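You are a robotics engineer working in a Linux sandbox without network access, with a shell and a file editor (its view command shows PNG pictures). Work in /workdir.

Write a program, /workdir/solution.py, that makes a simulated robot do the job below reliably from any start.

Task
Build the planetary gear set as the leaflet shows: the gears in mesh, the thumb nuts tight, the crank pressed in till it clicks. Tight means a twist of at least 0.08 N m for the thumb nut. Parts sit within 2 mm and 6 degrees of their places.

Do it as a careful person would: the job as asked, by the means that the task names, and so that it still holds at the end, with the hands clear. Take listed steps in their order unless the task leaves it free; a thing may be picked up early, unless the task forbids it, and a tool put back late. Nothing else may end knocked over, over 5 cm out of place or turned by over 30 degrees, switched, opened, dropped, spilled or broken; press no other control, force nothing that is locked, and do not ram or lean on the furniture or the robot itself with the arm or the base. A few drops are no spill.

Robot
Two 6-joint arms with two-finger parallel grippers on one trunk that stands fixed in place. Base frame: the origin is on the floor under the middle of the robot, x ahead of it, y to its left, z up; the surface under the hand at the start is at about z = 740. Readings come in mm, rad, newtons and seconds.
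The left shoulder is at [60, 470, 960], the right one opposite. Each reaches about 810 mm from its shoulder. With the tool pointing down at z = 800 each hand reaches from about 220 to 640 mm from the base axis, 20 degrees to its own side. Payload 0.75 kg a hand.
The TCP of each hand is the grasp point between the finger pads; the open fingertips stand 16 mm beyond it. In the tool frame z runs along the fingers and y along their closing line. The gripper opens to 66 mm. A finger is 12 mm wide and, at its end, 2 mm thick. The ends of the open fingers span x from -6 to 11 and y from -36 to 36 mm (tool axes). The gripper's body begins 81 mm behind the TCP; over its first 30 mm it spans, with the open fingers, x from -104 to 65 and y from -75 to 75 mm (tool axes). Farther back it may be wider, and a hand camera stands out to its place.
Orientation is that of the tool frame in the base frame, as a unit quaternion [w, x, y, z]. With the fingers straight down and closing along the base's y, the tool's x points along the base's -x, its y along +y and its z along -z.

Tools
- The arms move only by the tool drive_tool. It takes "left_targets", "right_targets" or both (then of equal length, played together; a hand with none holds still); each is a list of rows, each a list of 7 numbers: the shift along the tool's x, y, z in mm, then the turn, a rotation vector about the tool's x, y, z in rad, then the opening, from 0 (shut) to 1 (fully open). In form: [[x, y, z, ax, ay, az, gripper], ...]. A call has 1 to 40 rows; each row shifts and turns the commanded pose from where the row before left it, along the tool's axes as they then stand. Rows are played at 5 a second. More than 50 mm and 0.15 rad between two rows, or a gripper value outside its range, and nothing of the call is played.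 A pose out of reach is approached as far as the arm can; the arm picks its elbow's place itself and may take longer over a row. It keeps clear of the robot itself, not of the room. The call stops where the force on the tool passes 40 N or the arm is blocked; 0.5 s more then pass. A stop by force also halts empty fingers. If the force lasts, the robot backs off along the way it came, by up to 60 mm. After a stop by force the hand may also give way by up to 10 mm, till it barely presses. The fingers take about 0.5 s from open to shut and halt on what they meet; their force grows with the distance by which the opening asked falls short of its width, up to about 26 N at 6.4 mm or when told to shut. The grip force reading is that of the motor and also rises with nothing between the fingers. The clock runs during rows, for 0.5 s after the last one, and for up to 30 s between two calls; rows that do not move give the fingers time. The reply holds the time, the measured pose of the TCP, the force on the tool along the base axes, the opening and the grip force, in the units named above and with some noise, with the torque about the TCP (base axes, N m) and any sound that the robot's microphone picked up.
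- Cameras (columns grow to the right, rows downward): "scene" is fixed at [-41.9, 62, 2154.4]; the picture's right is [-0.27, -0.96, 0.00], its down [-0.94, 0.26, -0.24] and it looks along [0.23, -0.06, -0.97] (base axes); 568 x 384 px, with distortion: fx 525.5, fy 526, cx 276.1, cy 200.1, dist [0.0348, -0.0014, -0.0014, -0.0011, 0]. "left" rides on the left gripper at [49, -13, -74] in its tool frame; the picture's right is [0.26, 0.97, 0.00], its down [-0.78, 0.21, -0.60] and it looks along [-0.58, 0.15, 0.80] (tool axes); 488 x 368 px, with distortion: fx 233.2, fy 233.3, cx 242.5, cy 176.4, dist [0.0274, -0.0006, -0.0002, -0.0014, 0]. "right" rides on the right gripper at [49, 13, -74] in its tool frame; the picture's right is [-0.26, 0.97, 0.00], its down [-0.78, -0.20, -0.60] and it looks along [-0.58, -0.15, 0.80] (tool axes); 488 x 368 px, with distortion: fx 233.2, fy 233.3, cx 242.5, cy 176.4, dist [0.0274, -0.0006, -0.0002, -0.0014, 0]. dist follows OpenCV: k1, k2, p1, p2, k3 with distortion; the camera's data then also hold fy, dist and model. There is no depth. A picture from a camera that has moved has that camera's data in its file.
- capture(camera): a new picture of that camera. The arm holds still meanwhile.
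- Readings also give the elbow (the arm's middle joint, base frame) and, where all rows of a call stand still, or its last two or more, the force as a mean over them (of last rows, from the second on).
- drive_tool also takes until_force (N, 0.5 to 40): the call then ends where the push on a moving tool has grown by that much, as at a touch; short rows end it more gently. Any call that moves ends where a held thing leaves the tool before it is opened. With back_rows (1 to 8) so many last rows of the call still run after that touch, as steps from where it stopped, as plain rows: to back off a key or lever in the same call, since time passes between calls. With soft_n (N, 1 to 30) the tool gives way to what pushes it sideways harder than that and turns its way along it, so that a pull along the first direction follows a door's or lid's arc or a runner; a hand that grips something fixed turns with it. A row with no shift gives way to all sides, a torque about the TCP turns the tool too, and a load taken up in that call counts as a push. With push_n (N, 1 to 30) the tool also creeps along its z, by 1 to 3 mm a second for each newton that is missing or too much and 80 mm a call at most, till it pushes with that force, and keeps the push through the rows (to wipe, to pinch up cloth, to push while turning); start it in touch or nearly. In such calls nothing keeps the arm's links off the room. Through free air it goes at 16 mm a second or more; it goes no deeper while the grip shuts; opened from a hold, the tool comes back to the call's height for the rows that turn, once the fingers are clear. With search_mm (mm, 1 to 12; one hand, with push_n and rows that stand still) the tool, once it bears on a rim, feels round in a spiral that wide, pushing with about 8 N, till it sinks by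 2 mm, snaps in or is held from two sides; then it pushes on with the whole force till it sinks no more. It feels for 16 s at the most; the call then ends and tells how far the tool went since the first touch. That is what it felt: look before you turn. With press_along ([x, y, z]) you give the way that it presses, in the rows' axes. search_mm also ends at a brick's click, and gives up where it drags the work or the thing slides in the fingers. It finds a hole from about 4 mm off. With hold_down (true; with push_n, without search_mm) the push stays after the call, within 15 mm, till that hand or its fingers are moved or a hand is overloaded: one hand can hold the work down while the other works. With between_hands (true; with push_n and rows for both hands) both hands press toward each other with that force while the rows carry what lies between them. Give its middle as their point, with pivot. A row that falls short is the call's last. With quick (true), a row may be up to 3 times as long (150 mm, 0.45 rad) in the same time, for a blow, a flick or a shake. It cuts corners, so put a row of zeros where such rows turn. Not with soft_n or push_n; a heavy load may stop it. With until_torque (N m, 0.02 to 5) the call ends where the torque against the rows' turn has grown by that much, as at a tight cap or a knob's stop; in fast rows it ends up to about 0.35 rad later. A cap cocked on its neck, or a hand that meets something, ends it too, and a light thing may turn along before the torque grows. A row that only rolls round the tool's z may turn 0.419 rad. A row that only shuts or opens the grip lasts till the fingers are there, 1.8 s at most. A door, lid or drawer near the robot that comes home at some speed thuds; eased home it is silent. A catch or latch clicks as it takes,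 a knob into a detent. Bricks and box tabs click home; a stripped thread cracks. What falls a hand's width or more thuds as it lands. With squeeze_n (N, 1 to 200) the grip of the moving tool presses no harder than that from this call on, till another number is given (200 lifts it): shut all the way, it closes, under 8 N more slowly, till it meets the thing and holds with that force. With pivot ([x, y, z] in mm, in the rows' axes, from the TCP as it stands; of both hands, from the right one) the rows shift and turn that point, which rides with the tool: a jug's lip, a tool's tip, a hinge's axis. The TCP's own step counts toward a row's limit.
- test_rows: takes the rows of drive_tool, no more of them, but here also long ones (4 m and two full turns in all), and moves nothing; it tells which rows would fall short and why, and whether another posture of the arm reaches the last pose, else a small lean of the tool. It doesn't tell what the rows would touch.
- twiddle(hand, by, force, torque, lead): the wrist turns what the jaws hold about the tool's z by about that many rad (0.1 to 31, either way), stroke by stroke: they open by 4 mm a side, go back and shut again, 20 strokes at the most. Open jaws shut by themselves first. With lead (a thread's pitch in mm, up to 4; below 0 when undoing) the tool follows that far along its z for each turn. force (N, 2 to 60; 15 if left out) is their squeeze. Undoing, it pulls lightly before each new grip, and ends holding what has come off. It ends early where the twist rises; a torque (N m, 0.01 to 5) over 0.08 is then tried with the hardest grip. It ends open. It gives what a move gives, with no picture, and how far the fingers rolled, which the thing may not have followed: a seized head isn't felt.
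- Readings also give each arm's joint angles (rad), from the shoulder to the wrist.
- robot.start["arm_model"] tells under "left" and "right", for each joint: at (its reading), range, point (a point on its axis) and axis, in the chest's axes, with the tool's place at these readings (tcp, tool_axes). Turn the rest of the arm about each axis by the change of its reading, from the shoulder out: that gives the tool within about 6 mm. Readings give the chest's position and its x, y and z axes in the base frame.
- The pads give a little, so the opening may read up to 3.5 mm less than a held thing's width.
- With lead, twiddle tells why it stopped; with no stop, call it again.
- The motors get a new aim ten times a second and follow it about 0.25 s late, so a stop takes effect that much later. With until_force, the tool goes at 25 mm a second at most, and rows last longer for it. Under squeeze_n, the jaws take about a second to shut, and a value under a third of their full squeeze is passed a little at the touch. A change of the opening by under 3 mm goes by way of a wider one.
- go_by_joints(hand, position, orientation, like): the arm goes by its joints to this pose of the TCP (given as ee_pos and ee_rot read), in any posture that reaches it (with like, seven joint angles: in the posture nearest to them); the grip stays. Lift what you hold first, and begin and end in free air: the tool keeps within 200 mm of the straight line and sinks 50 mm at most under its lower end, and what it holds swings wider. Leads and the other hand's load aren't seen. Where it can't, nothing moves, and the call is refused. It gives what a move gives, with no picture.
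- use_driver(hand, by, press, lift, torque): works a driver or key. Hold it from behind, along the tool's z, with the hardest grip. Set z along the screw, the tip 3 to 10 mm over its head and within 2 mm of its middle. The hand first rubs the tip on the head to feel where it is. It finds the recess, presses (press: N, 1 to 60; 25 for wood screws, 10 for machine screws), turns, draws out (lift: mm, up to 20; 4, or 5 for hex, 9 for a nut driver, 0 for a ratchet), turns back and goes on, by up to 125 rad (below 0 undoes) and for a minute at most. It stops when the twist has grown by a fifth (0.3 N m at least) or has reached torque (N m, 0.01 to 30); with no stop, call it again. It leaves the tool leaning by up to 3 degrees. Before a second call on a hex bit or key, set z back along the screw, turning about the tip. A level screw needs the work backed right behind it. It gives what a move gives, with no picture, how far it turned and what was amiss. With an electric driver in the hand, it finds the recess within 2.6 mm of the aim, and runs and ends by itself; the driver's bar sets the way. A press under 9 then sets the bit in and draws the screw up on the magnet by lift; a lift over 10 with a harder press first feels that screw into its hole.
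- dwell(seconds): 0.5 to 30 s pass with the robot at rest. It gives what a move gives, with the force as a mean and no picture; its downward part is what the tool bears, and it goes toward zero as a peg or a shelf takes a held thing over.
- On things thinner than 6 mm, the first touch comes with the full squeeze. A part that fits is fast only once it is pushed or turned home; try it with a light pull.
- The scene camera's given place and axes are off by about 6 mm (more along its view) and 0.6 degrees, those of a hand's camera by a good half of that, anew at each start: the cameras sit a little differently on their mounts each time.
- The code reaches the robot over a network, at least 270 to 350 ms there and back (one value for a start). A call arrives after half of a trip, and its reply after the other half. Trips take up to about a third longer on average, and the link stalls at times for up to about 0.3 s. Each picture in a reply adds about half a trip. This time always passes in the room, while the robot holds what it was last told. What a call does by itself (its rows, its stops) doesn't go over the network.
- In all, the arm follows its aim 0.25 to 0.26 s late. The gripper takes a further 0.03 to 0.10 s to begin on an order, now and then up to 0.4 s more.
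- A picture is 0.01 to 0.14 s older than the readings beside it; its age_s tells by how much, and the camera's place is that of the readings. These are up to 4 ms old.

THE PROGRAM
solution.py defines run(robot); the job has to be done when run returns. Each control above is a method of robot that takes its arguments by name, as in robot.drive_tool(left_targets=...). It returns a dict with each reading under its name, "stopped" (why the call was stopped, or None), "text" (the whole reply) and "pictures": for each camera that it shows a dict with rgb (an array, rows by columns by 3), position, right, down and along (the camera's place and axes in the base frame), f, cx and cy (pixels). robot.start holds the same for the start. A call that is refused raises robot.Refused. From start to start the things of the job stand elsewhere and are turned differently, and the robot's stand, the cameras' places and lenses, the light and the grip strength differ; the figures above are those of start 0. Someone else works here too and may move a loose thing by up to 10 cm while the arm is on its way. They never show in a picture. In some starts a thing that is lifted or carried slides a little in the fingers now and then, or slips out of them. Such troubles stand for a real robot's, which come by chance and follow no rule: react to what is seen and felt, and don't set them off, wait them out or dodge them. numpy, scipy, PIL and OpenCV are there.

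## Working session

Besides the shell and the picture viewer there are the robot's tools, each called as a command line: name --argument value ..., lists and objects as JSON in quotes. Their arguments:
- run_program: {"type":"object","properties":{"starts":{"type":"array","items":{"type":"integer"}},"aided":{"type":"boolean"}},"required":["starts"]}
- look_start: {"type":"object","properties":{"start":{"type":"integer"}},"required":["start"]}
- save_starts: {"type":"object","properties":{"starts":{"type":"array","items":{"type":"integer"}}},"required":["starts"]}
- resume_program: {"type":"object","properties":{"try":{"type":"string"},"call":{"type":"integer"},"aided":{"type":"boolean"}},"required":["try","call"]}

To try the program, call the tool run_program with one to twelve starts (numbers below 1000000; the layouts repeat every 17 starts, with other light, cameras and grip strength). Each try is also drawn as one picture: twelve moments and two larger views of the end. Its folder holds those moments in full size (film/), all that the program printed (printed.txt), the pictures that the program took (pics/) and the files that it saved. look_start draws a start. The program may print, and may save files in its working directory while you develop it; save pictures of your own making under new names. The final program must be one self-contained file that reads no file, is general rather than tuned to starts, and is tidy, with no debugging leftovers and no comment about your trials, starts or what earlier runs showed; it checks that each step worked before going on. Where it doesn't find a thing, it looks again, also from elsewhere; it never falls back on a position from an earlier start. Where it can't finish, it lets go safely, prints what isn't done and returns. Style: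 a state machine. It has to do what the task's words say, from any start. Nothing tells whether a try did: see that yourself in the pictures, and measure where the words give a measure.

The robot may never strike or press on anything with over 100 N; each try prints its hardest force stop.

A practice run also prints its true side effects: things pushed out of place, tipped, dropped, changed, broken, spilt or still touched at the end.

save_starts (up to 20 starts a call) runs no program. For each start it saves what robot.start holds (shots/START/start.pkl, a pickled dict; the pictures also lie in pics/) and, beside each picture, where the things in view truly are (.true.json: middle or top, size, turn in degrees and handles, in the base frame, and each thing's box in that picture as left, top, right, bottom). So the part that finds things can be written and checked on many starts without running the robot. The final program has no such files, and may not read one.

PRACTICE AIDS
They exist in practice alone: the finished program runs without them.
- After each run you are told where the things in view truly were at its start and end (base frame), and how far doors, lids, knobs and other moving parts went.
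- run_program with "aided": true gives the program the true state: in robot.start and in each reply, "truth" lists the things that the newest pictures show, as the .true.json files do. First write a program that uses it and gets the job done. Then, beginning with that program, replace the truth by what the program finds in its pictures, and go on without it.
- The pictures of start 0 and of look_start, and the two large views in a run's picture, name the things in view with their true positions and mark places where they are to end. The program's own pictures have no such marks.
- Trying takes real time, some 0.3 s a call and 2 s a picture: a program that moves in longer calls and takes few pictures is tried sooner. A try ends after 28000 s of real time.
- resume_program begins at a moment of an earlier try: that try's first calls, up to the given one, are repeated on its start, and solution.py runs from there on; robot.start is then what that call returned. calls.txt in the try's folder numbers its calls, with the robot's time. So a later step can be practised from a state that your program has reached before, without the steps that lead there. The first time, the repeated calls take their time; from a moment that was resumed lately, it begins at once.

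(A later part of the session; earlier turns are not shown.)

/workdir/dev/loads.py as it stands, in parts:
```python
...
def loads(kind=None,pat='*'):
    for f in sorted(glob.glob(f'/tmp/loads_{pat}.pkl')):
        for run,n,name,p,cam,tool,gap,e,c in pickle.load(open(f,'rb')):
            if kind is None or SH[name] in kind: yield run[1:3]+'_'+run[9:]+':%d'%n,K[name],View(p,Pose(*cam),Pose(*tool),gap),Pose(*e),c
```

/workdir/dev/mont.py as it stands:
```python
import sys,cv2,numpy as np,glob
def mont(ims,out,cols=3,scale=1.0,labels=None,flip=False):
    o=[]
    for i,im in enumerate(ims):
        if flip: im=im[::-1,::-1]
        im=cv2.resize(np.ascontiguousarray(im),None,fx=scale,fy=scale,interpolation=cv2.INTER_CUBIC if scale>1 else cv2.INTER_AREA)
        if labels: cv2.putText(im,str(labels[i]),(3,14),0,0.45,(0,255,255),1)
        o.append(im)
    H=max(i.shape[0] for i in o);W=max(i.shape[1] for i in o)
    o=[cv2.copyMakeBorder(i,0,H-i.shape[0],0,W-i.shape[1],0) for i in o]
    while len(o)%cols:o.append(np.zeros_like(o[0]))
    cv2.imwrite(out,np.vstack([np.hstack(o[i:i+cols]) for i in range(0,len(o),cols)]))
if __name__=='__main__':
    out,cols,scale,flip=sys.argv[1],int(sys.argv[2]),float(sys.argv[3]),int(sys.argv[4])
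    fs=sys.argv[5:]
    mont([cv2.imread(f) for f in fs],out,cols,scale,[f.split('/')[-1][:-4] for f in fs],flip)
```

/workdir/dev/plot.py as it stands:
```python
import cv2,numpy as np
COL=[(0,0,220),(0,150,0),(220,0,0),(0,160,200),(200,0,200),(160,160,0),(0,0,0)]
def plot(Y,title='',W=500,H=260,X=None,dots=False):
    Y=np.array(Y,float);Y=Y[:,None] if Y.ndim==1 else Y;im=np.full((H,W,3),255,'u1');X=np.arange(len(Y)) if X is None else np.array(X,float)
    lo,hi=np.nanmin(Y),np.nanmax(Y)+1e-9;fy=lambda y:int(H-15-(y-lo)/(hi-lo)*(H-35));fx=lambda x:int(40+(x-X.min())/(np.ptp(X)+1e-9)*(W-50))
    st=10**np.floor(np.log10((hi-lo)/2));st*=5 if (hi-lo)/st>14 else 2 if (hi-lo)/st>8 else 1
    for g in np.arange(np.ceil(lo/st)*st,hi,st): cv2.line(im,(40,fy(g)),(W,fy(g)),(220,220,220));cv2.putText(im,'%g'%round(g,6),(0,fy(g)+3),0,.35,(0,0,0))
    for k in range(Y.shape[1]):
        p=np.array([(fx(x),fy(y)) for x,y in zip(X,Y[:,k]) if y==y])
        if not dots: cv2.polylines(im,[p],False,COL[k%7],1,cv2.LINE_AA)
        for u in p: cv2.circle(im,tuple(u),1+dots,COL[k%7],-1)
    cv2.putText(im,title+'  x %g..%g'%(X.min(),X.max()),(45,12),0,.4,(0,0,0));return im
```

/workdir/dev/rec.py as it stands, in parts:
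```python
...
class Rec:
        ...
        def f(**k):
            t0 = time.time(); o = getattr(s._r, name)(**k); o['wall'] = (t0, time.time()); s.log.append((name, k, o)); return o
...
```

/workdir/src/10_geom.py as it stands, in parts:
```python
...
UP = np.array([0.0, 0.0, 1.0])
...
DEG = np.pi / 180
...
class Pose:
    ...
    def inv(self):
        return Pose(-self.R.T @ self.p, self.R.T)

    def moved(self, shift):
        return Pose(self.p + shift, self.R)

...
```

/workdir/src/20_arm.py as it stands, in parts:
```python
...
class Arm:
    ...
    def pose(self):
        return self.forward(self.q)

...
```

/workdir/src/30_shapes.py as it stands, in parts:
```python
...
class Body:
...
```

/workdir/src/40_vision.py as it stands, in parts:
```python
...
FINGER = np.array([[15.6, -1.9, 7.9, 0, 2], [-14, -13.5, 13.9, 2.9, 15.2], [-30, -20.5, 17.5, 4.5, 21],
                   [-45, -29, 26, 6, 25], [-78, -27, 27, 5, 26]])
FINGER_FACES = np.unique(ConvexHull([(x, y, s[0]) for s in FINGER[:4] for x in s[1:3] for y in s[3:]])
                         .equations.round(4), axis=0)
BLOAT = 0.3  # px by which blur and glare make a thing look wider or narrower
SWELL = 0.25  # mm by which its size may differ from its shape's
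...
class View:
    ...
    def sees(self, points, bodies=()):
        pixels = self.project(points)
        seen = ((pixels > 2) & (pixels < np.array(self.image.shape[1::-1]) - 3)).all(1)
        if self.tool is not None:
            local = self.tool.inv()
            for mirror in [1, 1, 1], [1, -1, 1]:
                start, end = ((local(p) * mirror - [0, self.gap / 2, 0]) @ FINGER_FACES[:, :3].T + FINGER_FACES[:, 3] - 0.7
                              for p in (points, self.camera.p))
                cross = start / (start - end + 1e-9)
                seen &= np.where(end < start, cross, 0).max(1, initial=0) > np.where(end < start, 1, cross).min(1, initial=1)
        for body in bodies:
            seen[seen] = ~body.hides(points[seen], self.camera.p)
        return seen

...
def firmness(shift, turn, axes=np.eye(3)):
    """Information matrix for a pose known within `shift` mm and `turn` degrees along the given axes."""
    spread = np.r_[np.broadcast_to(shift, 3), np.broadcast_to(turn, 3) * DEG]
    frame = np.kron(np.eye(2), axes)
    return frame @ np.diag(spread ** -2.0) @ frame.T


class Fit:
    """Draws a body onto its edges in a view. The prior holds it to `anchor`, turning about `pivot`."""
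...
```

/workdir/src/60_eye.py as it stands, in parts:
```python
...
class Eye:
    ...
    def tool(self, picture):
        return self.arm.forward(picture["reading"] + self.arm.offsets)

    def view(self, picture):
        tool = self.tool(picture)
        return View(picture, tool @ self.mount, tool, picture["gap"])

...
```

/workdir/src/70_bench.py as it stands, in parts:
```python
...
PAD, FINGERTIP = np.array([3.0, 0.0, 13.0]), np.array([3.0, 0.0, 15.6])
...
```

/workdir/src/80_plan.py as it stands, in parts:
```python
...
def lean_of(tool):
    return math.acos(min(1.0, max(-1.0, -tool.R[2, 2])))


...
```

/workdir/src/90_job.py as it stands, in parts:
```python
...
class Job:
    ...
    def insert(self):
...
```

```bash
cd /workdir && cat src/90_job*; cat dev/build.sh dev/harness.py dev/rec.py
```

```text
# ---------------------------------------------------------------- the job

SURVEY = [(245, 20), (350, 20), (450, 90), (470, 260), (470, 430), (245, 430), (245, 230)]
ROUND_THE_BASE = [(230, 0, 0, 0), (180, 80, 0, 0), (180, 0, 20, 20), (170, 0, 35, 0), (180, 0, 20, -20), (180, -80, 0, 0)]
NUT_REST, PITCH, STROKE = 67.0, 1.25, 2.75


class Job:
    """The state machine. Each state returns the next one, or None at the end."""

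    def __init__(self, robot):
        self.robot, self.bench = robot, Bench()
        self.hands = [Hand(robot, side, self.bench) for side in SHOULDER]
        self.hands[0].other, self.hands[1].other = self.hands[::-1]
        self.calibration = Calibration([hand.eye for hand in self.hands])
        self.todo = list(STEPS)
        self.tries = Counter()
        self.views = []
        self.tabletop = self.base_goal = None
        self.part = self.plan = self.hand = self.resting_places = None

    def run(self):
        state = self.survey
        while state:
            state = self.enter(state)

    def enter(self, state):
        return state()

    @property
    def step(self):
        return self.todo[0]

    # ---- getting to know the bench

    def survey(self):
        for hand in self.hands:
            hand.arm.synchronise()
        self.views = [hand.look(Pose([x, hand.sign * y, 905], tool_axes(0))) for hand in self.hands for x, y in SURVEY]
        self.bench.base = Body(BASE, find_base(self.views))
        return self.calibrate

    def calibrate(self):
        bench, calibration = self.bench, self.calibration
        stand = calibration.new_stand(bench.base.pose)
        for hand, viewpoint in product(self.hands[::-1], ROUND_THE_BASE):
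            self.views.append(hand.look(hand.viewpoint(bench.base.middle, *viewpoint)))
            calibration.add_base(self.views[-1], stand)
            bench.put_base(calibration.stand(stand))
        views = renewed(self.views)
        bench.leaflet = find_leaflet(views)
        find_parts(views, bench, [ROLLER, PLANET, SPIDER, SUN])
        for part in bench.loose:
            calibration.add_landmark(part, [view for view in views if norm(view.camera.p - part.middle) < 400
                                            and visible_share(view, part, bench.bodies(part)) > 0.85])
        calibration.solve()
        bench.put_base(calibration.stand(stand))
        return self.take_stock

    def take_stock(self):
        bench, views = self.bench, renewed(self.views)
        bench.loose = []
        bench.tray = find_tray(views, bench)
        find_parts(views, bench)
        self.tabletop = find_tabletop(views, bench)
        return self.make_room

    # ---- bringing the base within reach of both arms

    def lane(self, goal, points):
        """How far points lie from what the base sweeps on its way to a goal."""
        way, points = (goal - self.bench.base.pose.p)[:2], (points - self.bench.base.pose.p)[..., :2]
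        return norm(points - np.clip(points @ way / (way @ way + 1e-9), 0, 1)[..., None] * way) - BASE.radius

    def in_the_way(self, goal):
        return [part for part in self.bench.loose if self.lane(goal, part.pose(part.shape.skin[::5])).min() < 10]

    def awkwardness(self, spot):
        near, far = sorted(norm((spot - hand.arm.shoulder.p)[:2]) for hand in self.hands)
        return max(0, near - 548) + max(0, far - 615) / 15 + max(0, far - 640) / 5

    def make_room(self):
        bench, here = self.bench, self.bench.base.pose.p
        near, far = sorted(norm((here - hand.arm.shoulder.p)[:2]) for hand in self.hands)
        if near < 556 and (far < 640 or self.tries["slide"]):
            self.base_goal = None
            return self.choose
        fixed = np.vstack([body.pose(body.shape.skin) for body in (bench.tray, bench.leaflet) if body])
        spots = [spot + TABLE * UP for spot in GRID[::2, ::2][self.tabletop[::2, ::2] > BASE.radius + 10]
                 if self.awkwardness(spot) < 25 and norm(spot[:2] - here[:2]) < 280]
        spots = [spot for spot in spots if self.lane(spot, fixed).min() > min(15, self.lane(here, fixed).min() - 1)]
        self.base_goal = min(spots, key=lambda s: self.awkwardness(s) + norm(s - here) / 60 + len(self.in_the_way(s)))
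        for self.part in self.in_the_way(self.base_goal):
            return self.plan_clearing
        return self.slide_base

    def free_spots(self, near):
        """Bare places on the table for the present part, the nearest first."""
        size = self.part.shape.size
        spots = GRID[self.tabletop > size + 15] + TABLE * UP
        if self.base_goal is not None:
            spots = spots[self.lane(self.base_goal, spots) > size + 25]
        things = np.vstack([body.pose(body.shape.skin) for body in self.bench.bodies(self.part)])
        room = cKDTree(things[:, :2]).query(spots[:, :2])[0] - size
        for body in self.bench.bodies(self.part):
            room[body.distance(spots + 2 * UP) < 0] = 0
        cost = norm((spots - near)[:, :2]) + 3 * np.maximum(45 - room, 0) + 1e6 * (room < 15)
        while cost.min() < 1e6:
            spot = spots[cost.argmin()]
            cost[norm(spots - spot) < 45] = 1e6
            yield spot

    def plan_clearing(self):
        part = self.part
        for spot in self.free_spots(part.middle):
            self.resting_places = [part.kind.lying(spot, rot_z(a) @ part.pose.R) for a in TURNS]
            self.plan = Planner(self.hands, self.bench, part).transfer(part.pose, self.resting_places)
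            if self.plan:
                return self.approach

    def slide_base(self):
        bench = self.bench
        self.tries["slide"] += 1
        way = unit(self.base_goal - bench.base.pose.p)
        post = max(bench.base.pose(np.vstack([STUDS + 55 * UP, PINS + 26 * UP])),
                   key=lambda p: unit((p - bench.base.pose.p)[:2]) @ way[:2])
        end = post + self.base_goal - bench.base.pose.p
        tools = [Pose(post, tool_axes(yaw, lean * DEG)) @ Pose(-PAD) for yaw in TURNS for lean in range(0, 50, 10)]
        options = [(hand.arm.strain(tool) + hand.arm.strain(tool.moved(end - post)) + lean_of(tool), hand, tool)
                   for hand in self.hands for tool in tools]
        _, hand, tool = next(option for option in sorted(options, key=lambda option: option[0])
                             if bench.clearance(option[2], 24) > 3)
        arm = hand.arm
        hand.travel(tool.moved(30 * UP), 24)
        arm.move(tool, 50)
        arm.grip(0)
        bend = arm.bend(3.5 * way)
        for _ in range(40):
            left = (end - arm.pose(PAD)) @ way
            if left < 3:
                break
            wanted = arm.inverse(tool.moved(end - post - max(0, left - 14) * way))
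            arm.play([(q + bend, np.sign(wanted - arm.q), 0) for q in np.linspace(arm.q, wanted, 3)[1:]])
            bend += 0.5 * (wanted - arm.q)
        bench.put_base(bench.base.pose.moved((arm.pose(PAD) - post) * [1, 1, 0]))
        arm.grip(24)
        stand = self.calibration.new_stand(bench.base.pose)
        for hand, viewpoint in product([hand, hand.other], [(200, 0, 10, 0), (170, 0, 25, 0)]):
            self.calibration.add_base(hand.look(hand.viewpoint(bench.base.middle, *viewpoint)), stand)
            bench.put_base(self.calibration.stand(stand))
        return self.make_room

    # ---- fetching a part

    def seats(self, height):
        """The poses that the present step's part may have over its place."""
        step, base = self.step, self.bench.base.pose
        yaws = np.arange(0, 360, 5) * DEG if step.kind is RING else TURNS
        if step.kind is SPIDER:
            yaws = TURNS[::8]
        elif step.kind in (PLANET, SUN) and any(part.kind is RING for part in self.bench.fitted):
            ring = next(heading(base.R.T @ part.pose.R[:, 0]) for part in self.bench.fitted if part.kind is RING)
            site = heading(step.site)
            meshing = site + (48 * (ring - site) + np.pi) / 18 if step.kind is PLANET else -4 * ring
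            yaws = meshing + np.arange(0, 6.28, step.kind.period)
        return spun(base @ Pose(step.site + height * UP), yaws)

    @property
    def depth(self):
        """The height down to which the fingers can take the present step's part."""
        return max(self.step.seat, PLATE_TOP + 5 - self.step.kind.grips[0][0][2])

    def choose(self):
        if not self.todo:
            return self.finish
        kind = self.step.kind
        parts = [part for part in self.bench.loose if part.kind is kind]
        plans = [(Planner(self.hands, self.bench, part).transfer(part.pose, self.seats(self.depth), kind is NUT), part)
                 for part in parts]
        self.resting_places = None
        self.plan, self.part = min(plans, key=lambda option: option[0].cost if option[0] else np.inf)
        return self.approach if self.plan else self.plan_relay

    def plan_relay(self):
        """Finds a place on the table from which the part can be taken to its seat."""
        part, seats = self.part, self.seats(self.depth)
        planner = Planner(self.hands, self.bench, part)
        hand = min(self.hands, key=lambda h: norm(h.arm.shoulder.p - seats[0].p))
        for spot, rest in product(list(self.free_spots(np.array([320, 90 * hand.sign, 0])))[:8], part.kind.rests[:2]):
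            places = [part.kind.lying(spot, rot_z(a) @ rest) for a in TURNS]
            if not planner.transfer(part.pose, places):
                continue
            if rest[2, 2] > 0.99 and part.kind.period < 1:
                places *= bool(planner.transfer(places[0], seats, part.kind is NUT))
            else:
                onward = [(planner.transfer(place, seats, part.kind is NUT), place) for place in places]
                places = [place for _, place in sorted(((plan.cost, place) for plan, place in onward if plan), key=lambda o: o[0])[:5]]
            self.plan, self.resting_places = places and planner.transfer(part.pose, places), places
            if self.plan:
                return self.approach

    def approach(self):
        part, plan = self.part, self.plan
        self.hand = hand = plan.hand
        for _ in range(3):
            hand.travel(hand.arm.within_reach((part.pose @ plan.grasp).moved(40 * UP)), plan.opening)
            view = hand.look()
            turns = np.arange(-2, 2) * part.kind.period / 4 if 0 < part.kind.period < 1 else [0]
            score, seen = locate(view, self.bench, part.kind, spun(part.pose, turns), 10, part)
            self.seen = score, seen
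            if score < 0.5:
                self.bench.loose.remove(part)
                return self.look_around
            shift, part.pose = norm(seen.middle - part.middle), seen.pose
            if shift < 5:
                break
        return self.grasp

    def look_around(self):
        hand, spot = self.hand, self.part.middle
        views = []
        for yaw in 0, 60, -60:
            views.append(hand.look(hand.viewpoint(spot, 300, yaw)))
            find_parts(views, self.bench, unusual=yaw != 0)
            if not self.bench.missing(self.part.kind):
                return self.make_room if self.base_goal is not None else self.choose

    def grasp(self):
        part, hand, arm = self.part, self.hand, self.hand.arm
        tool = part.pose @ self.plan.grasp
        arm.follow(arm.line(arm.pose, tool.moved(25 * UP), 60) + arm.line(tool.moved(25 * UP), tool, 60), gentle=True)
        arm.settle(tool, PAD, 0.55)
        hand.hold = arm.pose.inv() @ part.pose
        hand.hold.p[1] -= hand.hold(self.plan.grasp(PAD))[1]
        arm.grip(0)
        hand.load = part
        self.bench.loose.remove(part)
        return self.carry

    def carry(self):
        hand = self.hand
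        targets = self.resting_places or self.seats(self.depth)
        _, k = Planner(self.hands, self.bench, self.part).best(hand, [t @ hand.hold.inv() for t in targets], self.plan.width + 2)
        if k is None:
            k = max(range(len(targets)), key=lambda k: self.bench.clearance(targets[k] @ hand.hold.inv(), self.plan.width) - 0.2 * hand.arm.strain(targets[k] @ hand.hold.inv()))
        self.target = targets[k]
        if self.part.kind is NUT and not self.resting_places:
            self.target = self.target @ Pose(R=rot_z(STROKE + hand.arm.inverse(self.target @ hand.hold.inv())[5]))
        rise = next((rise for rise in range(100, 10, -3) if self.bench.room(self.target.moved(rise * UP)(self.part.shape.skin)) < 8), 12)
        hand.travel(hand.arm.within_reach(self.target.moved((rise + 5) * UP) @ hand.hold.inv()))
        return self.set_down if self.resting_places else self.sight

    def see_load(self, view):
        hand, kind = self.hand, self.part.kind
        expected, pinch = view.tool @ hand.hold, hand.hold.inv()(PAD)
        axes = np.c_[np.cross(view.tool.R[:, 1], UP), view.tool.R[:, 1], UP]
        loose = Fit(view, Body(kind.shape, expected), firmness((2, 0.3, 2), (3, 6, 4), axes), windows=(6, 4, 3, 2, 1.5), pivot=pinch)
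        firm = Fit(view, Body(kind.shape, loose.pose), firmness((1, 0.3, 0.3), (1, 1, 3), axes), windows=(2, 1.5), anchor=expected, pivot=pinch)
        self.load_fits = expected, loose, firm
        hand.hold = view.tool.inv() @ (firm if firm.quality > loose.quality - 0.05 else loose).pose

    def see_base(self, view, load=()):
        bench = self.bench
        local = bench.base.pose.inv()
        guides = [Body(part.kind.guide, local @ part.pose) for part in bench.fitted if part.kind is not CRANK and (part.kind is not RING or len(bench.fitted) > 7)]
        others = [body for body in bench.bodies(bench.base) if body is not TRUNK] + list(load)
        fit = Fit(view, Body(Assembly(BASE, guides), bench.base.pose), firmness((3, 3, 0.5), (0.15, 0.15, 3)), others, (6, 4, 3, 2, 1.5),
                  anchor=Pose([*bench.base.pose.p[:2], TABLE], rot_z(heading(bench.base.pose.R[:, 0]))))
        self.base_fit = fit
        bench.put_base(fit.pose)
        for part in bench.fitted:
            if part.kind is RING:
                others = bench.bodies(part) + list(load)
                part.pose = max((Fit(view, Body(part.shape, pose), firmness((1, 1, 0.5), (0.2, 0.2, 3)), others, (3, 2, 1.5))
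                                 for pose in spun(part.pose, np.arange(-2, 2) * RING.period / 4)), key=lambda f: f.support).pose

    def set_down(self):
        hand, arm = self.hand, self.hand.arm
        self.see_load(hand.look())
        tool = self.target @ hand.hold.inv()
        arm.move(tool.moved(3 * UP), 50)
        arm.move(arm.pose.moved((tool.p[2] - 1 - arm.pose.p[2]) * UP), 15, learn=False)
        self.part.pose = self.target.moved((arm.pose.p - tool.p) * [1, 1, 0])
        arm.grip(self.plan.width + 5)
        hand.load = None
        self.bench.loose.append(self.part)
        return self.make_room if self.base_goal is not None else self.choose

    # ---- putting a part in

    def tool_at(self, height):
        return self.target.moved((self.bench.base.pose(self.step.site)[2] + height - self.target.p[2]) * UP) @ self.hand.hold.inv()

    def height(self):
        return self.bench.base.pose.inv()(self.hand.arm.pose(self.hand.hold.p))[2]

    def sight(self):
        hand = self.hand
        view = hand.look()
        self.see_load(view)
        held = view.tool @ hand.hold
        self.see_base(view, [Body(self.part.shape, held)])
        seats = self.seats(self.step.seat)
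        self.target = min(seats, key=lambda seat: norm(difference(seat, held)[3:]))
        if self.step.kind not in (PLANET, SUN, SPIDER):
            self.target = self.target @ Pose(R=rot_z(heading(self.target.R.T @ held.R[:, 0])))
        return self.insert

    def lower(self, offset):
        """Lowers the part in short steps, rocking it where it catches, till it is down or stuck."""
        arm, kind, point = self.hand.arm, self.part.kind, self.hand.hold.p
        twist = 0.25 * kind.period if kind in (PLANET, SUN) else 1.2 * DEG
        catches = 0
        while self.height() > self.depth + 1.0 and catches < 2:
            before = self.height()
            guided = kind in (BEARING, SLEEVE) and before < self.step.entry - 4 and not self.wiggles
            height = self.depth - 1 if guided else max(before - 5, self.depth - 1.5)
            miss = (self.tool_at(height)(point) + offset - arm.pose(point)) * [1, 1, 0]
            arm.move(arm.pose.moved((height - before) * UP + miss * (norm(miss) > 0.9)), 35 if guided else 15, learn=False)
            if self.height() > max(height + 2.2, self.depth + 1.5):
                arm.rock(self.tool_at(self.height()).moved(offset), point, 1.1 + 0.8 * catches, twist * (1 + catches))
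                self.wiggles += 1
            catches = catches + 1 if self.height() > before - 1.5 else 0

    def insert(self):
        step, hand, arm = self.step, self.hand, self.hand.arm
        self.wiggles = 0
        for self.pecks, offset in enumerate([np.zeros(3), *polar(1.2, np.array([0, 3, 1, 4, 2, 5]) * 60 * DEG)]):
            over, mouth = (self.tool_at(z).moved(offset) for z in (max(self.height() - 3, step.entry + 5), step.entry + 2))
            arm.follow(arm.line(arm.pose, over, 40) + arm.line(over, mouth, 60), gentle=True)
            arm.settle(mouth, hand.hold.p)
            if step.kind is NUT:
                return self.screw
            self.lower(offset)
            if self.height() < max(step.entry - 3, self.depth + 2):
                break
        self.reached = self.height()
        return self.release

    def screw(self):
        arm = self.hand.arm
        arm.move(arm.pose.moved((NUT_REST - 2 - self.height()) * UP), 15, learn=False)
        self.reached = self.height()
        axis, self.turned = PAD * UP, 0
        for _ in range(10):
            start = arm.q[5]
            try:
                arm.roll(STROKE, 0, until_torque=0.15, squeeze_n=10)
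            except Interrupted:
                self.hand.look()
                for _ in range(4):
                    arm.roll(arm.q[5] + 0.02, 0)
                break
            finally:
                self.turned += arm.q[5] - start
            arm.roll(-STROKE, self.plan.width + 8)
            self.hand.look()
            height = max(self.step.seat, NUT_REST - PITCH * (self.turned / (2 * np.pi) - 0.5))
            goal = Pose(self.bench.base.pose(self.step.site + (height + 7.5) * UP), tool_axes(heading(-arm.pose.R[:, 0]))) @ Pose(-axis)
            arm.settle(goal, axis, 0.9)
            arm.play([(arm.q + [0, 0.001, 0, 0, 0, 0], np.array([0, way, 0, 0, 0, 0]), 0) for way in (0, 0, 0, 0, 1)], squeeze_n=10)
        return self.release

    def release(self):
        hand = self.hand
        hand.look()
        hand.arm.grip(self.plan.width + 4, squeeze_n=200)
        hand.load, self.part.pose = None, self.target
        self.bench.fitted.append(self.part)
        return self.press if self.step.kind is CRANK else self.inspect

    def press(self):
        hand = min(self.hands, key=lambda h: norm(h.arm.shoulder.p - self.target.p))
        arm, top = hand.arm, self.target([0, 0, 42])
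        tool = Pose(top, tool_axes(heading(top - arm.shoulder.p))) @ Pose(-FINGERTIP)
        hand.travel(tool.moved(45 * UP), 0)
        hand.look()
        arm.move(tool.moved(13 * UP))
        arm.settle(tool.moved(13 * UP), FINGERTIP)
        arm.move(tool, 20, learn=False)
        for force in range(4, 34, 4):
            arm.play([(arm.q + arm.bend(-force * UP), STILL, 0)])
            if "snap" in arm.reply["text"]:
                break
        arm.grip(0)
        self.hand = hand
        return self.inspect

    def inspect(self):
        hand = self.hand
        view = hand.look(hand.arm.within_reach(hand.arm.pose.moved(max(30, TABLE + 110 - hand.arm.pose.p[2]) * UP)), hand.arm.opening)
        if not hand.arm.aim_known:
            hand.arm.synchronise()
        self.see_base(view)
        self.todo.pop(0)
        return self.choose

    def finish(self):
        for hand in self.hands:
            hand.look(hand.viewpoint(self.bench.base.middle, 170, 0, 45))
            hand.park()
#!/bin/bash
# dev build; optional arg: file with a tweak() override
cd /workdir && cat src/*.py dev/rec.py dev/harness.py $1 > solution.py && python -m py_compile solution.py && wc -l solution.py


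def _plain(x):
    if isinstance(x,Pose): return ('pose',x.p.copy(),x.R.copy())
    if isinstance(x,Part): return ('part',x.kind.name,_plain(x.pose))
    if isinstance(x,Fit): return ('fit',_plain(x.pose),x.quality,x.support)
    if isinstance(x,Hand): return x.side
    if isinstance(x,Kind): return x.name
    if isinstance(x,(list,tuple)): return [_plain(y) for y in x]
    if isinstance(x,Counter): return {str(k):v for k,v in x.items()}
    if isinstance(x,(int,float,str,bool,np.generic,type(None))) or isinstance(x,np.ndarray) and x.size<200: return x
class DevJob(Job):
    def enter(s,state):
        t0=time.process_time();s.robot.note('enter',state=state.__name__)
        try: return Job.enter(s,state)
        finally:
            b=s.bench;d={k:_plain(v) for k,v in vars(s).items() if k not in('views','todo','resting_places')}
            s.robot.note('state',state=state.__name__,cpu=time.process_time()-t0,job=d,step=_plain(s.todo[:1]),relay=bool(s.resting_places),loose=_plain(b.loose),fitted=_plain(b.fitted),
                base=b.base and _plain(b.base.pose),tray=b.tray and _plain(b.tray.pose),leaflet=b.leaflet and (_plain(b.leaflet.pose),b.leaflet.shape.slabs[0].loops[0]),errors=s.calibration.errors.copy(),hold=s.hand and _plain(s.hand.hold),
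                tabletop=s.tabletop if state.__name__=='take_stock' else None)
def run(robot):
    r=Rec(robot);prepare(r)
    try:
        j=DevJob(r);tweak(j,robot);j.run()
    except Exception as e: r.note("crash",text=traceback.format_exc());print("CRASH",repr(e)[:80])
    finally: r.save()
def tweak(j,robot): pass
def prepare(r): pass


import pickle, time, traceback
class Rec:
    def __init__(s, robot):
        s._r = robot; s.start = robot.start; s.Refused = robot.Refused; s.log = [('start', {}, robot.start)]
    def __getattr__(s, name):
        def f(**k):
            t0 = time.time(); o = getattr(s._r, name)(**k); o['wall'] = (t0, time.time()); s.log.append((name, k, o)); return o
        return f
    def note(s, tag, **k): s.log.append(('note', dict(tag=tag, **k), {}))
    def save(s): pickle.dump(s.log, open('log.pkl', 'wb'))
```

```bash
cd /workdir && ls dev runs v | head -150 && cat dev/lib.py dev/an.py dev/brief.py dev/sim.py
```

```text
dev:
an.py
ba.py
ba_data.py
brief.py
build.sh
cal0.py
e1.py
e2.py
e3.py
e4.py
e5.py
e6.py
explib.py
fing.py
harness.py
kin.py
lib.py
loads.py
mont.py
plot.py
rec.py
resume.py
shapefit.py
sim.py
t_acc.py
t_cal.py
t_find.py
t_heights.py
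t_ins.py
t_load.py
t_model.py
t_nut.py
t_one.py
t_parts.py
t_replay.py
t_survey.py
vis0.py

runs:
002_start0
003_start0
004_start0
005_start11
005_start15
005_start3
005_start6
006_start1
006_start16
006_start19
006_start2
006_start3
006_start6
007_start1
007_start11
007_start15
007_start3
007_start6
008_start1
008_start15
008_start2
008_start3
008_start4
008_start6
009_start0
009_start1
009_start10
009_start12
009_start13
009_start16
009_start2
009_start4
009_start5
009_start7
009_start8
009_start9
010_start0
010_start10
010_start2
010_start5
010_start7
010_start9
011_start17
011_start19
011_start20
011_start22
011_start23
011_start24
011_start26
011_start27
012_start19

v:
a.png
b.png
s0.png
sc0.png
sc1.png
sc2.png
import os,glob,pickle,sys,time
_d=os.path.dirname(os.path.abspath(__file__))
for _f in sorted(glob.glob(_d+'/../src/*.py')): exec(compile(open(_f).read(),_f,'exec'))
from mont import mont
np.set_printoptions(precision=2,suppress=True,linewidth=200)
def load(run):
    L=pickle.load(open(glob.glob(f'/workdir/runs/{run}/log.pkl')[0],'rb'));out=[];last=L[0][2];note={}
    for i,(n,k,o) in enumerate(L):
        if 'left_ee_pos' in o: last=o
        if n=='note': note=k
        if n=='capture':
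            p=o['pictures'][k['camera']];p['cam']=k['camera'];p['rd']=last;p['truth']=o.get('truth');p['note']=note;p['i']=i;out.append(p)
    return L,out
def bgr(p,flip=True,gam=1.):
    im=p['rgb'][...,::-1]
    if gam!=1: im=(255*(im/255.)**gam).astype('u1')
    return np.ascontiguousarray(im[::-1,::-1] if flip else im)
def show(v,bodies,others=(),size=300,crop=True,gam=.7,label=None,zoom=1.25):
    b=bodies[0];im=bgr(v.picture,False,gam)
    if crop:
        c=v.project(b.middle);hw=max(12,np.abs(v.project(b.pose(b.shape.skin))-c).max()*zoom);k=size/2/hw;W=H=size
    else: k=size/im.shape[1];c=np.array(im.shape[1::-1])/2;W,H=size,int(im.shape[0]*k)
    f=-1 if v.tool is not None or im.shape[1]==488 else 1
    M=np.array([[f*k,0,W/2-f*k*c[0]],[0,f*k,H/2-f*k*c[1]]]);im=cv2.warpAffine(im,M,(W,H),flags=cv2.INTER_CUBIC)
    for b in bodies:
        rows,px,ac=v.outline(b,[x for x in [*bodies,*others] if x is not b])
        for u,r in zip(px,rows): cv2.circle(im,tuple(np.round(M@[*u,1]).astype(int)),1 if crop else 0,(0,255,0) if r[9]>0 else (255,0,255) if r[9]<0 else (255,255,0),-1)
    if label: cv2.putText(im,label,(2,12),0,.4,(0,0,0),3);cv2.putText(im,label,(2,12),0,.4,(0,255,255),1)
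    return im
from plot import plot
class Fake:
    def capture(s,camera): return {'pictures':{camera:s.p}}
def restore(run):
    "uncalibrated hands, and views of the run's pictures"
    L,P=load(run);r=Fake();r.start=L[0][2];bench=Bench();H={h:Hand(r,h,bench) for h in SHOULDER};H['left'].other,H['right'].other=H['right'],H['left']
    V=[]
    for p in P:
        if p['cam']!='scene': h=H[p['cam']];h.arm.take(p['rd']);r.p=p;V.append(h.eye.look())
    return L,H,bench,V
def truths(L,upto=None):
    T={}
    for n,k,o in L[:upto]:
        for t in o.get('truth') or (): T[t['name'],tuple(np.round(np.array(t['centre'])/8).astype(int))]=t
    return list(T.values())
def setcal(hands,err):
    for h,own in zip(hands,err.reshape(2,-1)*Calibration.SPREAD):
        eye=h.eye;eye.arm.offsets,eye.mount=own[:6],eye.stated.turned(rot(own[9:12]),eye.stated.p).moved(own[6:9]);eye.arm.shoulder=eye.arm.nominal@Pose(own[12:15],rot([*own[15:],0]))
"summary of a run's log: python dev/an.py 010_start0 [from_state_index]"
import sys; sys.path.insert(0,'dev')
from lib import *
def P_(x): return Pose(x[1],x[2])
def states(L):
    out=[];cur=None;t=0
    for i,(n,k,o) in enumerate(L):
        if n=='note' and k['tag']=='enter': cur=dict(name=k['state'],i0=i,t0=t,calls=[],pics=[])
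        elif n=='note' and k['tag']=='state': cur.update(k,i1=i,t1=t);out.append(cur)
        elif cur is not None and n!='note':
            t=o.get('time',t);(cur['pics'] if n=='capture' else cur['calls']).append(i)
    return out
def callno(L,i): return sum(n not in('note','start') for n,k,o in L[:i+1])
SH={'ball bearing':'bea','ring gear':'rin','guide roller':'rol','planet gear':'pla','sun gear':'sun','spacer sleeve':'sle','spider plate':'spi','thumb nut':'nut','crank':'cra'}
if __name__=='__main__':
  for run in sys.argv[1:]:
    L,P=load(run);S=states(L);print('==',run)
    line=''
    for n,s in enumerate(S):
        j=s['job'];nm=s['name'];h=j['hand'];last=L[s['calls'][-1]][2] if s['calls'] else {}
        x=''
        if nm in('choose','plan_clearing','slide_base','survey'):
            print(line);line='#%d t%d c%d '%(n,s['t0'],callno(L,s['i0']))+(SH[j['part'][1]]+' ' if j['part'] and nm!='slide_base' else '')
        if nm=='approach': x='%s %.2f'%(h[0],j['seen'][0])
        if nm=='grasp': x='g%.1f'%last[h+'_finger_gap']
        if nm=='sight':
            e,lo,fi=j['load_fits'];d=difference(P_(lo[1]),P_(e));x='q%.2f/%.2f d%s %s b%.2f'%(lo[2],fi[2],d[:3].round(1),(d[3:]/DEG).round(1),j['base_fit'][2])
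        if nm in('insert','screw'): x='p%d w%d h%.1f'%(j.get('pecks',0),j['wiggles'],j.get('reached',0))
        if s['t1']-s['t0']>.3 or x: line+='%s(%.0f%s) '%(nm[:5],s['t1']-s['t0'],' '+x if x else '')
        elif nm not in('choose','make_room'): line+=nm+' '
    print(line)
K={k.name:k for k in KINDS}
class Run:
    def __init__(s,run):
        s.L,s.H,s.bench,V=restore(run);s.S=states(s.L);s.V={v.picture['i']:v for v in V};s.name=run
    def at(s,n):
        "sets the bench as after state n; returns state and its views"
        st=s.S[n];b=s.bench;setcal(list(s.H.values()),st['errors'])
        b.base=Body(BASE,P_(st['base']));b.tray=st['tray'] and Body(TRAY,P_(st['tray']))
        b.leaflet=st['leaflet'] and Body(Shape(Slab(-25,2,st['leaflet'][1],tone=None)),P_(st['leaflet'][0]))
        b.loose=[Part(K[p[1]],P_(p[2])) for p in st['loose']];b.fitted=[Part(K[p[1]],P_(p[2])) for p in st['fitted']]
        return st,renewed([s.V[i] for i in st['pics'] if i in s.V])
    def find(s,name,kind=None): return [n for n,st in enumerate(s.S) if st['name']==name and (kind is None or st['job']['part'] and SH[st['job']['part'][1]] in kind)]
    def arm(s,i,h): a=s.H[h].arm;a.take(s.L[i][2]);return a
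import sys; sys.path.insert(0,'dev')
from an import *
for run in sys.argv[1:]:
    L,P=load(run);S=states(L);o=[]
    for n,s in enumerate(S):
        j=s['job'];nm=s['name']
        if nm=='insert' and j['part'][1]!='thumb nut':
            d=j['reached']-s['step'][0][3];o.append(SH[j['part'][1]][:2]+('P%d'%j['pecks'])*(j['pecks']>0)+('w%d'%j['wiggles'])*(j['wiggles']>0)+('%+.0f'%d)*int(abs(d)>1.4)+('#%d'%n)*(j['pecks']>0 or j['wiggles']>1))
        elif nm in('look_around','screw','set_down','slide_base','press'): o.append(nm[:5].upper()+'#%d'%n)
    print(run,*o,'END',nm,n)
"Dry run of the job with a kinematic robot, stored survey pictures and perfect later perception."
import sys; sys.path.insert(0,'dev')
import lib
from lib import *
class Sim:
    Refused=ValueError
    def __init__(s,start): s.start=start;s.t=0;s.pics=0
    def reply(s,h,T):
        q=inverse(Pose(T.p-SHOULDER[h],T.R));a=s.arms[h];q=q-a.lead(q+a.offsets,a.way);T=Pose(SHOULDER[h])@forward(q);j=q*SIGNS[h]
        return {h+'_joint angles':[j[0],j[1],0,*j[2:]],h+'_ee_pos':T.p,h+'_ee_rot':to_quaternion(T.R),h+'_finger_gap':s.gap(h),'stopped':None,'text':'click twist rose','time':s.t}
    def gap(s,h):
        a=s.arms[h];j=s.job
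        return max(a.opening,7 if s.state=='slide_base' else j.plan.width-1 if j.plan and (j.hand.load or s.state=='grasp') else 0) if j.hand or s.state=='slide_base' else a.opening
    def drive_tool(s,**k):
        h='left' if 'left_targets' in k else 'right';rows=np.array(k[h+'_targets']);s.t+=.8+.2*len(rows)
        assert norm(rows[:,:3]).max()<=50 and (norm(rows[:,3:6])<=np.where(norm(rows[:,[0,1,3,4]])==0,.419,.15)).all()
        return s.reply(h,s.arms[h].aim)
    def go_by_joints(s,hand,**k): s.t+=1.5;return s.reply(hand,s.arms[hand].aim)
    def twiddle(s,hand,**k): s.t+=40;return s.reply(hand,s.arms[hand].aim.moved([0,0,-8]))
def prepare(s):
    f=f'/tmp/stock{s}.pkl';L,H,b,V=restore(f'009_start{s}');r=Sim(L[0][2]);j=Job(r);r.arms={h.side:h.arm for h in j.hands};r.job=j
    E={h.side:h.eye for h in j.hands};V=[E[v.picture['cam']].view(dict(v.picture,eye=E[v.picture['cam']])) for v in V]
    K={k.name:k for k in KINDS};b=j.bench
    if not os.path.exists(f):
        j.views=V[:12];rest=V[12:];b.base=Body(BASE,find_base(j.views));look=Hand.look;Hand.look=lambda s,*a:renewed([rest.pop(0)])[0];j.calibrate();j.take_stock();Hand.look=look
        pickle.dump((b.base.pose,b.tray,b.leaflet,[(p.kind.name,p.pose) for p in b.loose],j.tabletop,j.calibration.errors),open(f,'wb'))
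    base,b.tray,b.leaflet,loose,j.tabletop,err=pickle.load(open(f,'rb'));b.base=Body(BASE,base);b.loose=[Part(K[n],p) for n,p in loose];setcal(j.hands,err)
    return j,r,V
if __name__=='__main__':
  J=[(s,*prepare(s)) for s in map(int,sys.argv[1:])]
  for s,j,r,V in J:
    def look(e): r.pics+=1;return e.view(dict(V[0].picture,eye=e,reading=e.arm.reading,gap=e.arm.gap))
    Eye.look=look;lib.locate=lambda view,bench,kind,poses,span,without=None:(1,Part(kind,without.pose));Job.see_load=Job.see_base=Job.is_seated=lambda *a:True;Calibration.add_base=lambda *a:True
    st=j.make_room;out=[];t0=time.time();b0=j.bench.base.pose.p.copy()
    try:
      while st:
        n=r.state=st.__name__;st=st()
        if n=='grasp': out.append('%s:%s%d'%(j.part.kind.name.split()[-1 if j.part.kind in(BEARING,NUT,ROLLER,SLEEVE) else 0][:3],j.hand.side[0],lean_of(j.hand.arm.pose)/DEG+.5)+('' if j.plan.cost<4 else '(%.0f)'%j.plan.cost)+('>' if j.resting_places else ''))
        if n=='slide_base': out.append('slide%s'%(j.bench.base.pose.p-b0)[:2].round())
    except Exception: import traceback;print(traceback.format_exc()[-600:])
    print(s,n,len(j.todo),'t',round(r.t),'pics',r.pics,'cpu',round(time.time()-t0),*out,flush=True)
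```

View /workdir/start0/pics/000_scene.png

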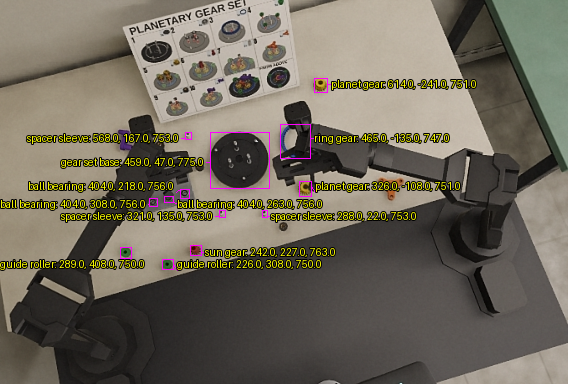

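```bash
cd /workdir && cat dev/t_load.py dev/loads.py; cat dev/t_nut.py; cat dev/t_one.py; cat dev/resume.py; ls /tmp/*.pkl
```

```text
"collects sight pictures with truth into /tmp/loads_<run>.pkl"
import sys; sys.path.insert(0,'dev')
from t_nut import *
for run in sys.argv[1:]:
    R=Run(run);D=[]
    for n in R.find('sight'):
        st,V=R.at(n);v=V[0];k=K[st['job']['part'][1]];e=P_(st['job']['load_fits'][0]);held=v.tool@P_(st['hold']);tr=v.picture['truth']
        tb=[t['centre'] for t in tr if 'base' in t['name']]
        c=[(np.array(t['centre'])-tb[0]+[0,0,35]+[*R.bench.base.pose.p[:2],740],t['tilt']) for t in tr if t['name']==k.name and tb]
        c=min(c,key=lambda x:norm(x[0]-held(k.shape.middle))) if c else None
        if c and norm(c[0]-held(k.shape.middle))>15: c=None
        p={a:b for a,b in v.picture.items() if a not in('eye','rd','note','truth')};D.append((run,n,k.name,p,(v.camera.p,v.camera.R),(v.tool.p,v.tool.R),v.gap,(e.p,e.R),c))
        if c and k not in(SPIDER,CRANK):
            de,dh=c[0]-e(k.shape.middle),c[0]-held(k.shape.middle)
            if max(norm(de),norm(dh))>1.9 or c[1]>2: print(run[-2:],n,SH[k.name],'true-exp',de,'true-fit',dh,'tilt',c[1],'q %.2f %.2f'%(st['job']['load_fits'][1][2],st['job']['load_fits'][2][2]))
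    pickle.dump(D,open(f'/tmp/loads_{run}.pkl','wb'))
import sys; sys.path.insert(0,'dev')
from t_nut import *
def loads(kind=None,pat='*'):
    for f in sorted(glob.glob(f'/tmp/loads_{pat}.pkl')):
        for run,n,name,p,cam,tool,gap,e,c in pickle.load(open(f,'rb')):
            if kind is None or SH[name] in kind: yield run[1:3]+'_'+run[9:]+':%d'%n,K[name],View(p,Pose(*cam),Pose(*tool),gap),Pose(*e),c
import sys; sys.path.insert(0,'dev')
from an import *
np.set_printoptions(precision=1,suppress=True,linewidth=200,sign=' ')
def extra(o): return ' | '.join(l for l in o['text'].split('\n') if not l.startswith(('time','left_','right_','chest','left joints','right joints')))
if __name__=='__main__':
 for run in sys.argv[1:]:
  R=Run(run.split(':')[0])
  for k,n in enumerate(R.find('screw')):
    if ':' in run and str(k) not in run.split(':')[1]: continue
    st,_=R.at(n);hold=P_(st['hold']);T=P_(st['job']['target']);h=st['job']['hand'];t=st['t0'];print(run,n,h,'hold',hold.p,hold.R[:2,2]/DEG)
    for i in sorted(R.S[n-1]['calls'][-1:]+st['calls']+st['pics'])[:int(os.environ.get('N',99))]:
        o=R.L[i][2]
        if R.L[i][0]=='capture': print('       ',*[(t['name'][-4:],*t['centre'],t['yaw'],t['tilt']) for t in o['truth'] if 'base' in t['name'] or 'nut' in t['name'] and norm(t['centre']-T.p)<30]);continue
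        rows=len(R.L[i][1][h+'_targets'])
        if rows==1 and len(R.L[i+1][1].get(h+'_targets',[]))==1 and o[h+'_finger_gap']>26: continue
        a=R.arm(i,h);print('  %3.0f %2d'%(o['time']-t,rows),a.pose(PAD*UP)-T.p-7*UP,(a.pose.R[:2,2]/DEG),'q6 %.3f tq %.2f'%(a.q[5],a.efforts[5]/1e3),'fz %.0f'%o[h+'_ft_force'][2],o[h+'_finger_gap'],o[h+'_grip_force'],extra(o)[:100]);t=o['time']
"details of insertions: run:state ..."
import sys; sys.path.insert(0,'dev')
from t_nut import *
ims=[]
for a in sys.argv[1:]:
    run,n=a.split(':');n=int(n);R=Run(run);st,_=R.at(n);hold=P_(st['hold']);T=P_(st['job']['target']);h=st['job']['hand'];k=K[st['job']['part'][1]];print(a,k.name,h,'lean %.0f'%(lean_of(T@hold.inv())/DEG))
    for i in st['calls']:
        d=difference(R.arm(i,h).pose@hold,T);o=R.L[i][2];r=len(R.L[i][1].get(h+'_targets',[]))
        if r>1 or len(R.L[i+1][1].get(h+'_targets',[]))>1: print('  ',r,d[:3],d[3:]/DEG,o[h+'_finger_gap'],extra(o)[:80])
    for m in n-1,n+1,n+2:
        s2,V=R.at(m)
        for v in V[:1]:
            b=Body(k.shape,v.tool@hold if m<n+2 else T);ims.append(show(v,[b],size=400,zoom=2,label=a))
            tb=np.array([t['centre'] for t in v.picture['truth'] if 'base' in t['name']][0])-[0,0,35]
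            c=[(np.array(t['centre'])-tb-(b.middle-R.bench.base.pose.p),t['tilt']) for t in v.picture['truth'] if t['name']==k.name]
            if c: print('   true-est',s2['name'],*min(c,key=lambda x:norm(x[0])))
mont(ims,'v/a.png',3)
"python dev/resume.py run n: writes /tmp/tweak.py, which starts the job at state n (a 'choose') of that run"
import sys,base64,zlib; sys.path.insert(0,'dev')
from an import *
L,P=load(sys.argv[1]);S=states(L);n=int(sys.argv[2]);st=dict(S[n-1]);st['tabletop']=([s['tabletop'] for s in S if s['tabletop'] is not None][0]).astype('u1')
start={k:v for k,v in L[0][2].items() if k not in('truth','arm_model')};start['pictures']={c:{k:v for k,v in p.items() if k!='rgb'} for c,p in start['pictures'].items()}
open('/tmp/tweak.py','w').write(f'''
import base64,zlib
_start,_st=pickle.loads(zlib.decompress(base64.b64decode({base64.b64encode(zlib.compress(pickle.dumps((start,st))))!r})))
def prepare(r): r.start=_start;r.log[0]=('start',{{}},_start)
def tweak(j,robot):
    P_=lambda x:Pose(x[1],x[2]);K={{k.name:k for k in KINDS}};b=j.bench;st=_st
    j.calibration.errors=st['errors']
    for h,own in zip(j.hands,st['errors'].reshape(2,-1)*Calibration.SPREAD):
        eye=h.eye;eye.arm.offsets,eye.mount=own[:6],eye.stated.turned(rot(own[9:12]),eye.stated.p).moved(own[6:9]);eye.arm.shoulder=eye.arm.nominal@Pose(own[12:15],rot([*own[15:],0]))
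    o=j.robot.dwell(seconds=.5)
    for h in j.hands: h.arm.take(o);h.arm.opening=h.arm.gap;h.arm.synchronise();h.parked=abs(h.arm.pose.p[1])>470 and h.arm.pose.p[2]>960
    b.base=Body(BASE,P_(st['base']));b.tray=st['tray'] and Body(TRAY,P_(st['tray']))
    b.leaflet=st['leaflet'] and Body(Shape(Slab(-25,2,st['leaflet'][1],tone=None)),P_(st['leaflet'][0]))
    b.loose=[Part(K[p[1]],P_(p[2])) for p in st['loose']];b.fitted=[Part(K[p[1]],P_(p[2])) for p in st['fitted']]
    j.tabletop=st['tabletop'].astype(float);j.todo=list(STEPS[len(b.fitted):]);j.survey=j.{S[n]['name']}
''')
print(S[n]['name'],'call',callno(L,S[n]['i0']))
/tmp/V.pkl
/tmp/V2.pkl
/tmp/ba0.pkl
/tmp/ba1.pkl
/tmp/ba10.pkl
/tmp/ba12.pkl
/tmp/ba13.pkl
/tmp/ba16.pkl
/tmp/ba2.pkl
/tmp/ba4.pkl
/tmp/ba5.pkl
/tmp/ba7.pkl
/tmp/ba8.pkl
/tmp/ba9.pkl
/tmp/loads_011_start17.pkl
/tmp/loads_011_start19.pkl
/tmp/loads_011_start20.pkl
/tmp/loads_011_start22.pkl
/tmp/loads_011_start23.pkl
/tmp/loads_011_start24.pkl
/tmp/loads_011_start26.pkl
/tmp/loads_011_start27.pkl
/tmp/parts0.pkl
/tmp/parts1.pkl
/tmp/parts10.pkl
/tmp/parts12.pkl
/tmp/parts13.pkl
/tmp/parts16.pkl
/tmp/parts2.pkl
/tmp/parts4.pkl
/tmp/parts5.pkl
/tmp/parts7.pkl
/tmp/parts8.pkl
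/tmp/parts9.pkl
/tmp/poses4.pkl
/tmp/stock0.pkl
/tmp/stock2.pkl
/tmp/stock5.pkl
/tmp/stock9.pkl
/tmp/w009.pkl
```

```bash
cd /workdir && python - <<'E'
import re
p='src/40_vision.py';s=open(p).read()
s=s.replace('''FINGER_FACES = np.unique(ConvexHull([(x, y, s[0]) for s in FINGER[:4] for x in s[1:3] for y in s[3:]])
                         .equations.round(4), axis=0)
''','''KNUCKLE = np.array([[-33, -17, 19, 3.5, 22], [-45, -30, 30, 6, 38], [-78, -30, 30, 5, 38]])
FINGER_FACES = [np.unique(ConvexHull([(x, y, s[0]) for s in sections for x in s[1:3] for y in s[3:]]).equations.round(4), axis=0)
                for sections in (FINGER[:4], KNUCKLE)]
''')
s=s.replace('''            for mirror in [1, 1, 1], [1, -1, 1]:
                start, end = ((local(p) * mirror - [0, self.gap / 2, 0]) @ FINGER_FACES[:, :3].T + FINGER_FACES[:, 3] - 0.7
''','''            for mirror, faces in product(([1, 1, 1], [1, -1, 1]), FINGER_FACES):
                start, end = ((local(p) * mirror - [0, self.gap / 2, 0]) @ faces[:, :3].T + faces[:, 3] - 0.7
''')
open(p,'w').write(s)
E
cat > /tmp/t1.py <<'E'
import sys; sys.path.insert(0,'dev')
from loads import *
def see(view,kind,expected):
    pinch=(view.tool.inv()@expected).inv()(PAD);at=expected(pinch)
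    axes=np.c_[np.cross(view.tool.R[:,1],UP),view.tool.R[:,1],UP]
    starts=[expected.moved(z*UP) for z in (0,-2,-4,2)]
    fits=[Fit(view,Body(kind.shape,s),firmness((1,.25,3),(2,5,4),axes),windows=(4,3,2,1.5),anchor=expected,pivot=pinch) for s in starts]
    loose=max(fits,key=lambda f:f.quality)
    firm=Fit(view,Body(kind.shape,fits[0].pose),firmness((1,.25,.4),(1,1,3),axes),windows=(2,1.5),anchor=expected,pivot=pinch)
    return fits,loose,firm
from collections import defaultdict
D=defaultdict(list)
for name,k,v,e,c in loads():
    fits,loose,firm=see(v,k,e)
    if c is None: continue
    ax=np.c_[np.cross(v.tool.R[:,1],UP),v.tool.R[:,1],UP]
    d=[(c[0]-p(k.shape.middle))@ax for p in (e,loose.pose,firm.pose)]
    D[k.name].append((name,d,loose.quality,firm.quality,c[1],lean_of(v.tool)/DEG,np.degrees(np.arccos(loose.pose.R[2,2]))))
pickle.dump(dict(D),open('/tmp/D.pkl','wb'))
np.set_printoptions(precision=2)
for k,L in D.items():
    d=np.array([x[1] for x in L]);print(k,len(L),'q',np.percentile([x[2] for x in L],[0,10,50]))
    for i,n in enumerate(['exp','loose','firm']): print('   ',n,np.median(d[:,i],0),d[:,i].std(0),np.abs(d[:,i]-np.median(d[:,i],0)).max(0))
E
OMP_NUM_THREADS=1 python /tmp/t1.py
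```

```text
ball bearing 32 q [ 0.71  0.9   0.94]
    exp [ 0.09  0.02 -0.18] [ 0.73  0.46  0.54] [ 1.63  0.92  1.43]
    loose [ 0.07  0.09 -0.72] [ 0.42  0.51  0.47] [ 1.16  1.13  1.18]
    firm [-0.06  0.02 -0.25] [ 0.49  0.5   0.5 ] [ 1.17  1.11  1.29]
ring gear 8 q [ 0.28  0.29  0.61]
    exp [ 0.2   0.34 -0.03] [ 1.01  0.35  0.46] [ 1.54  0.64  0.8 ]
    loose [ 0.17  0.4  -0.67] [ 1.16  0.35  1.87] [ 3.    0.73  5.04]
    firm [-0.13  0.43 -0.15] [ 1.11  0.43  1.05] [ 3.05  1.21  2.5 ]
guide roller 24 q [ 0.65  0.67  0.77]
    exp [ 0.12 -0.04  0.19] [ 0.72  0.42  0.63] [ 1.38  0.8   1.52]
    loose [-0.15 -0.07  0.34] [ 0.62  0.41  0.64] [ 1.43  0.88  2.13]
    firm [-0.03  0.03  0.23] [ 0.6   0.42  0.56] [ 1.63  0.87  1.15]
planet gear 23 q [ 0.69  0.74  0.8 ]
    exp [ 0.13  0.06  0.11] [ 0.5   0.37  0.51] [ 1.16  0.94  1.36]
    loose [ 0.22  0.04  0.07] [ 0.43  0.37  0.5 ] [ 0.76  0.88  1.37]
    firm [ 0.01  0.05  0.15] [ 0.59  0.39  0.44] [ 1.48  0.9   1.01]
sun gear 7 q [ 0.53  0.58  0.67]
    exp [ 0.06 -0.16 -0.89] [ 0.62  0.54  1.31] [ 1.08  1.01  2.53]
    loose [-0.02  0.02 -0.47] [ 0.56  0.51  0.56] [ 1.48  0.69  1.03]
    firm [ 0.19  0.02 -0.78] [ 0.55  0.54  1.21] [ 1.21  0.85  2.5 ]
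spacer sleeve 21 q [ 0.63  0.7   0.78]
    exp [-0.45 -0.09  0.02] [ 0.69  0.44  0.66] [ 1.47  0.82  1.24]
    loose [-0.23 -0.14  0.01] [ 0.43  0.47  0.65] [ 1.54  0.79  1.66]
    firm [-0.38 -0.17 -0.  ] [ 0.57  0.48  0.59] [ 1.78  1.06  1.16]
```

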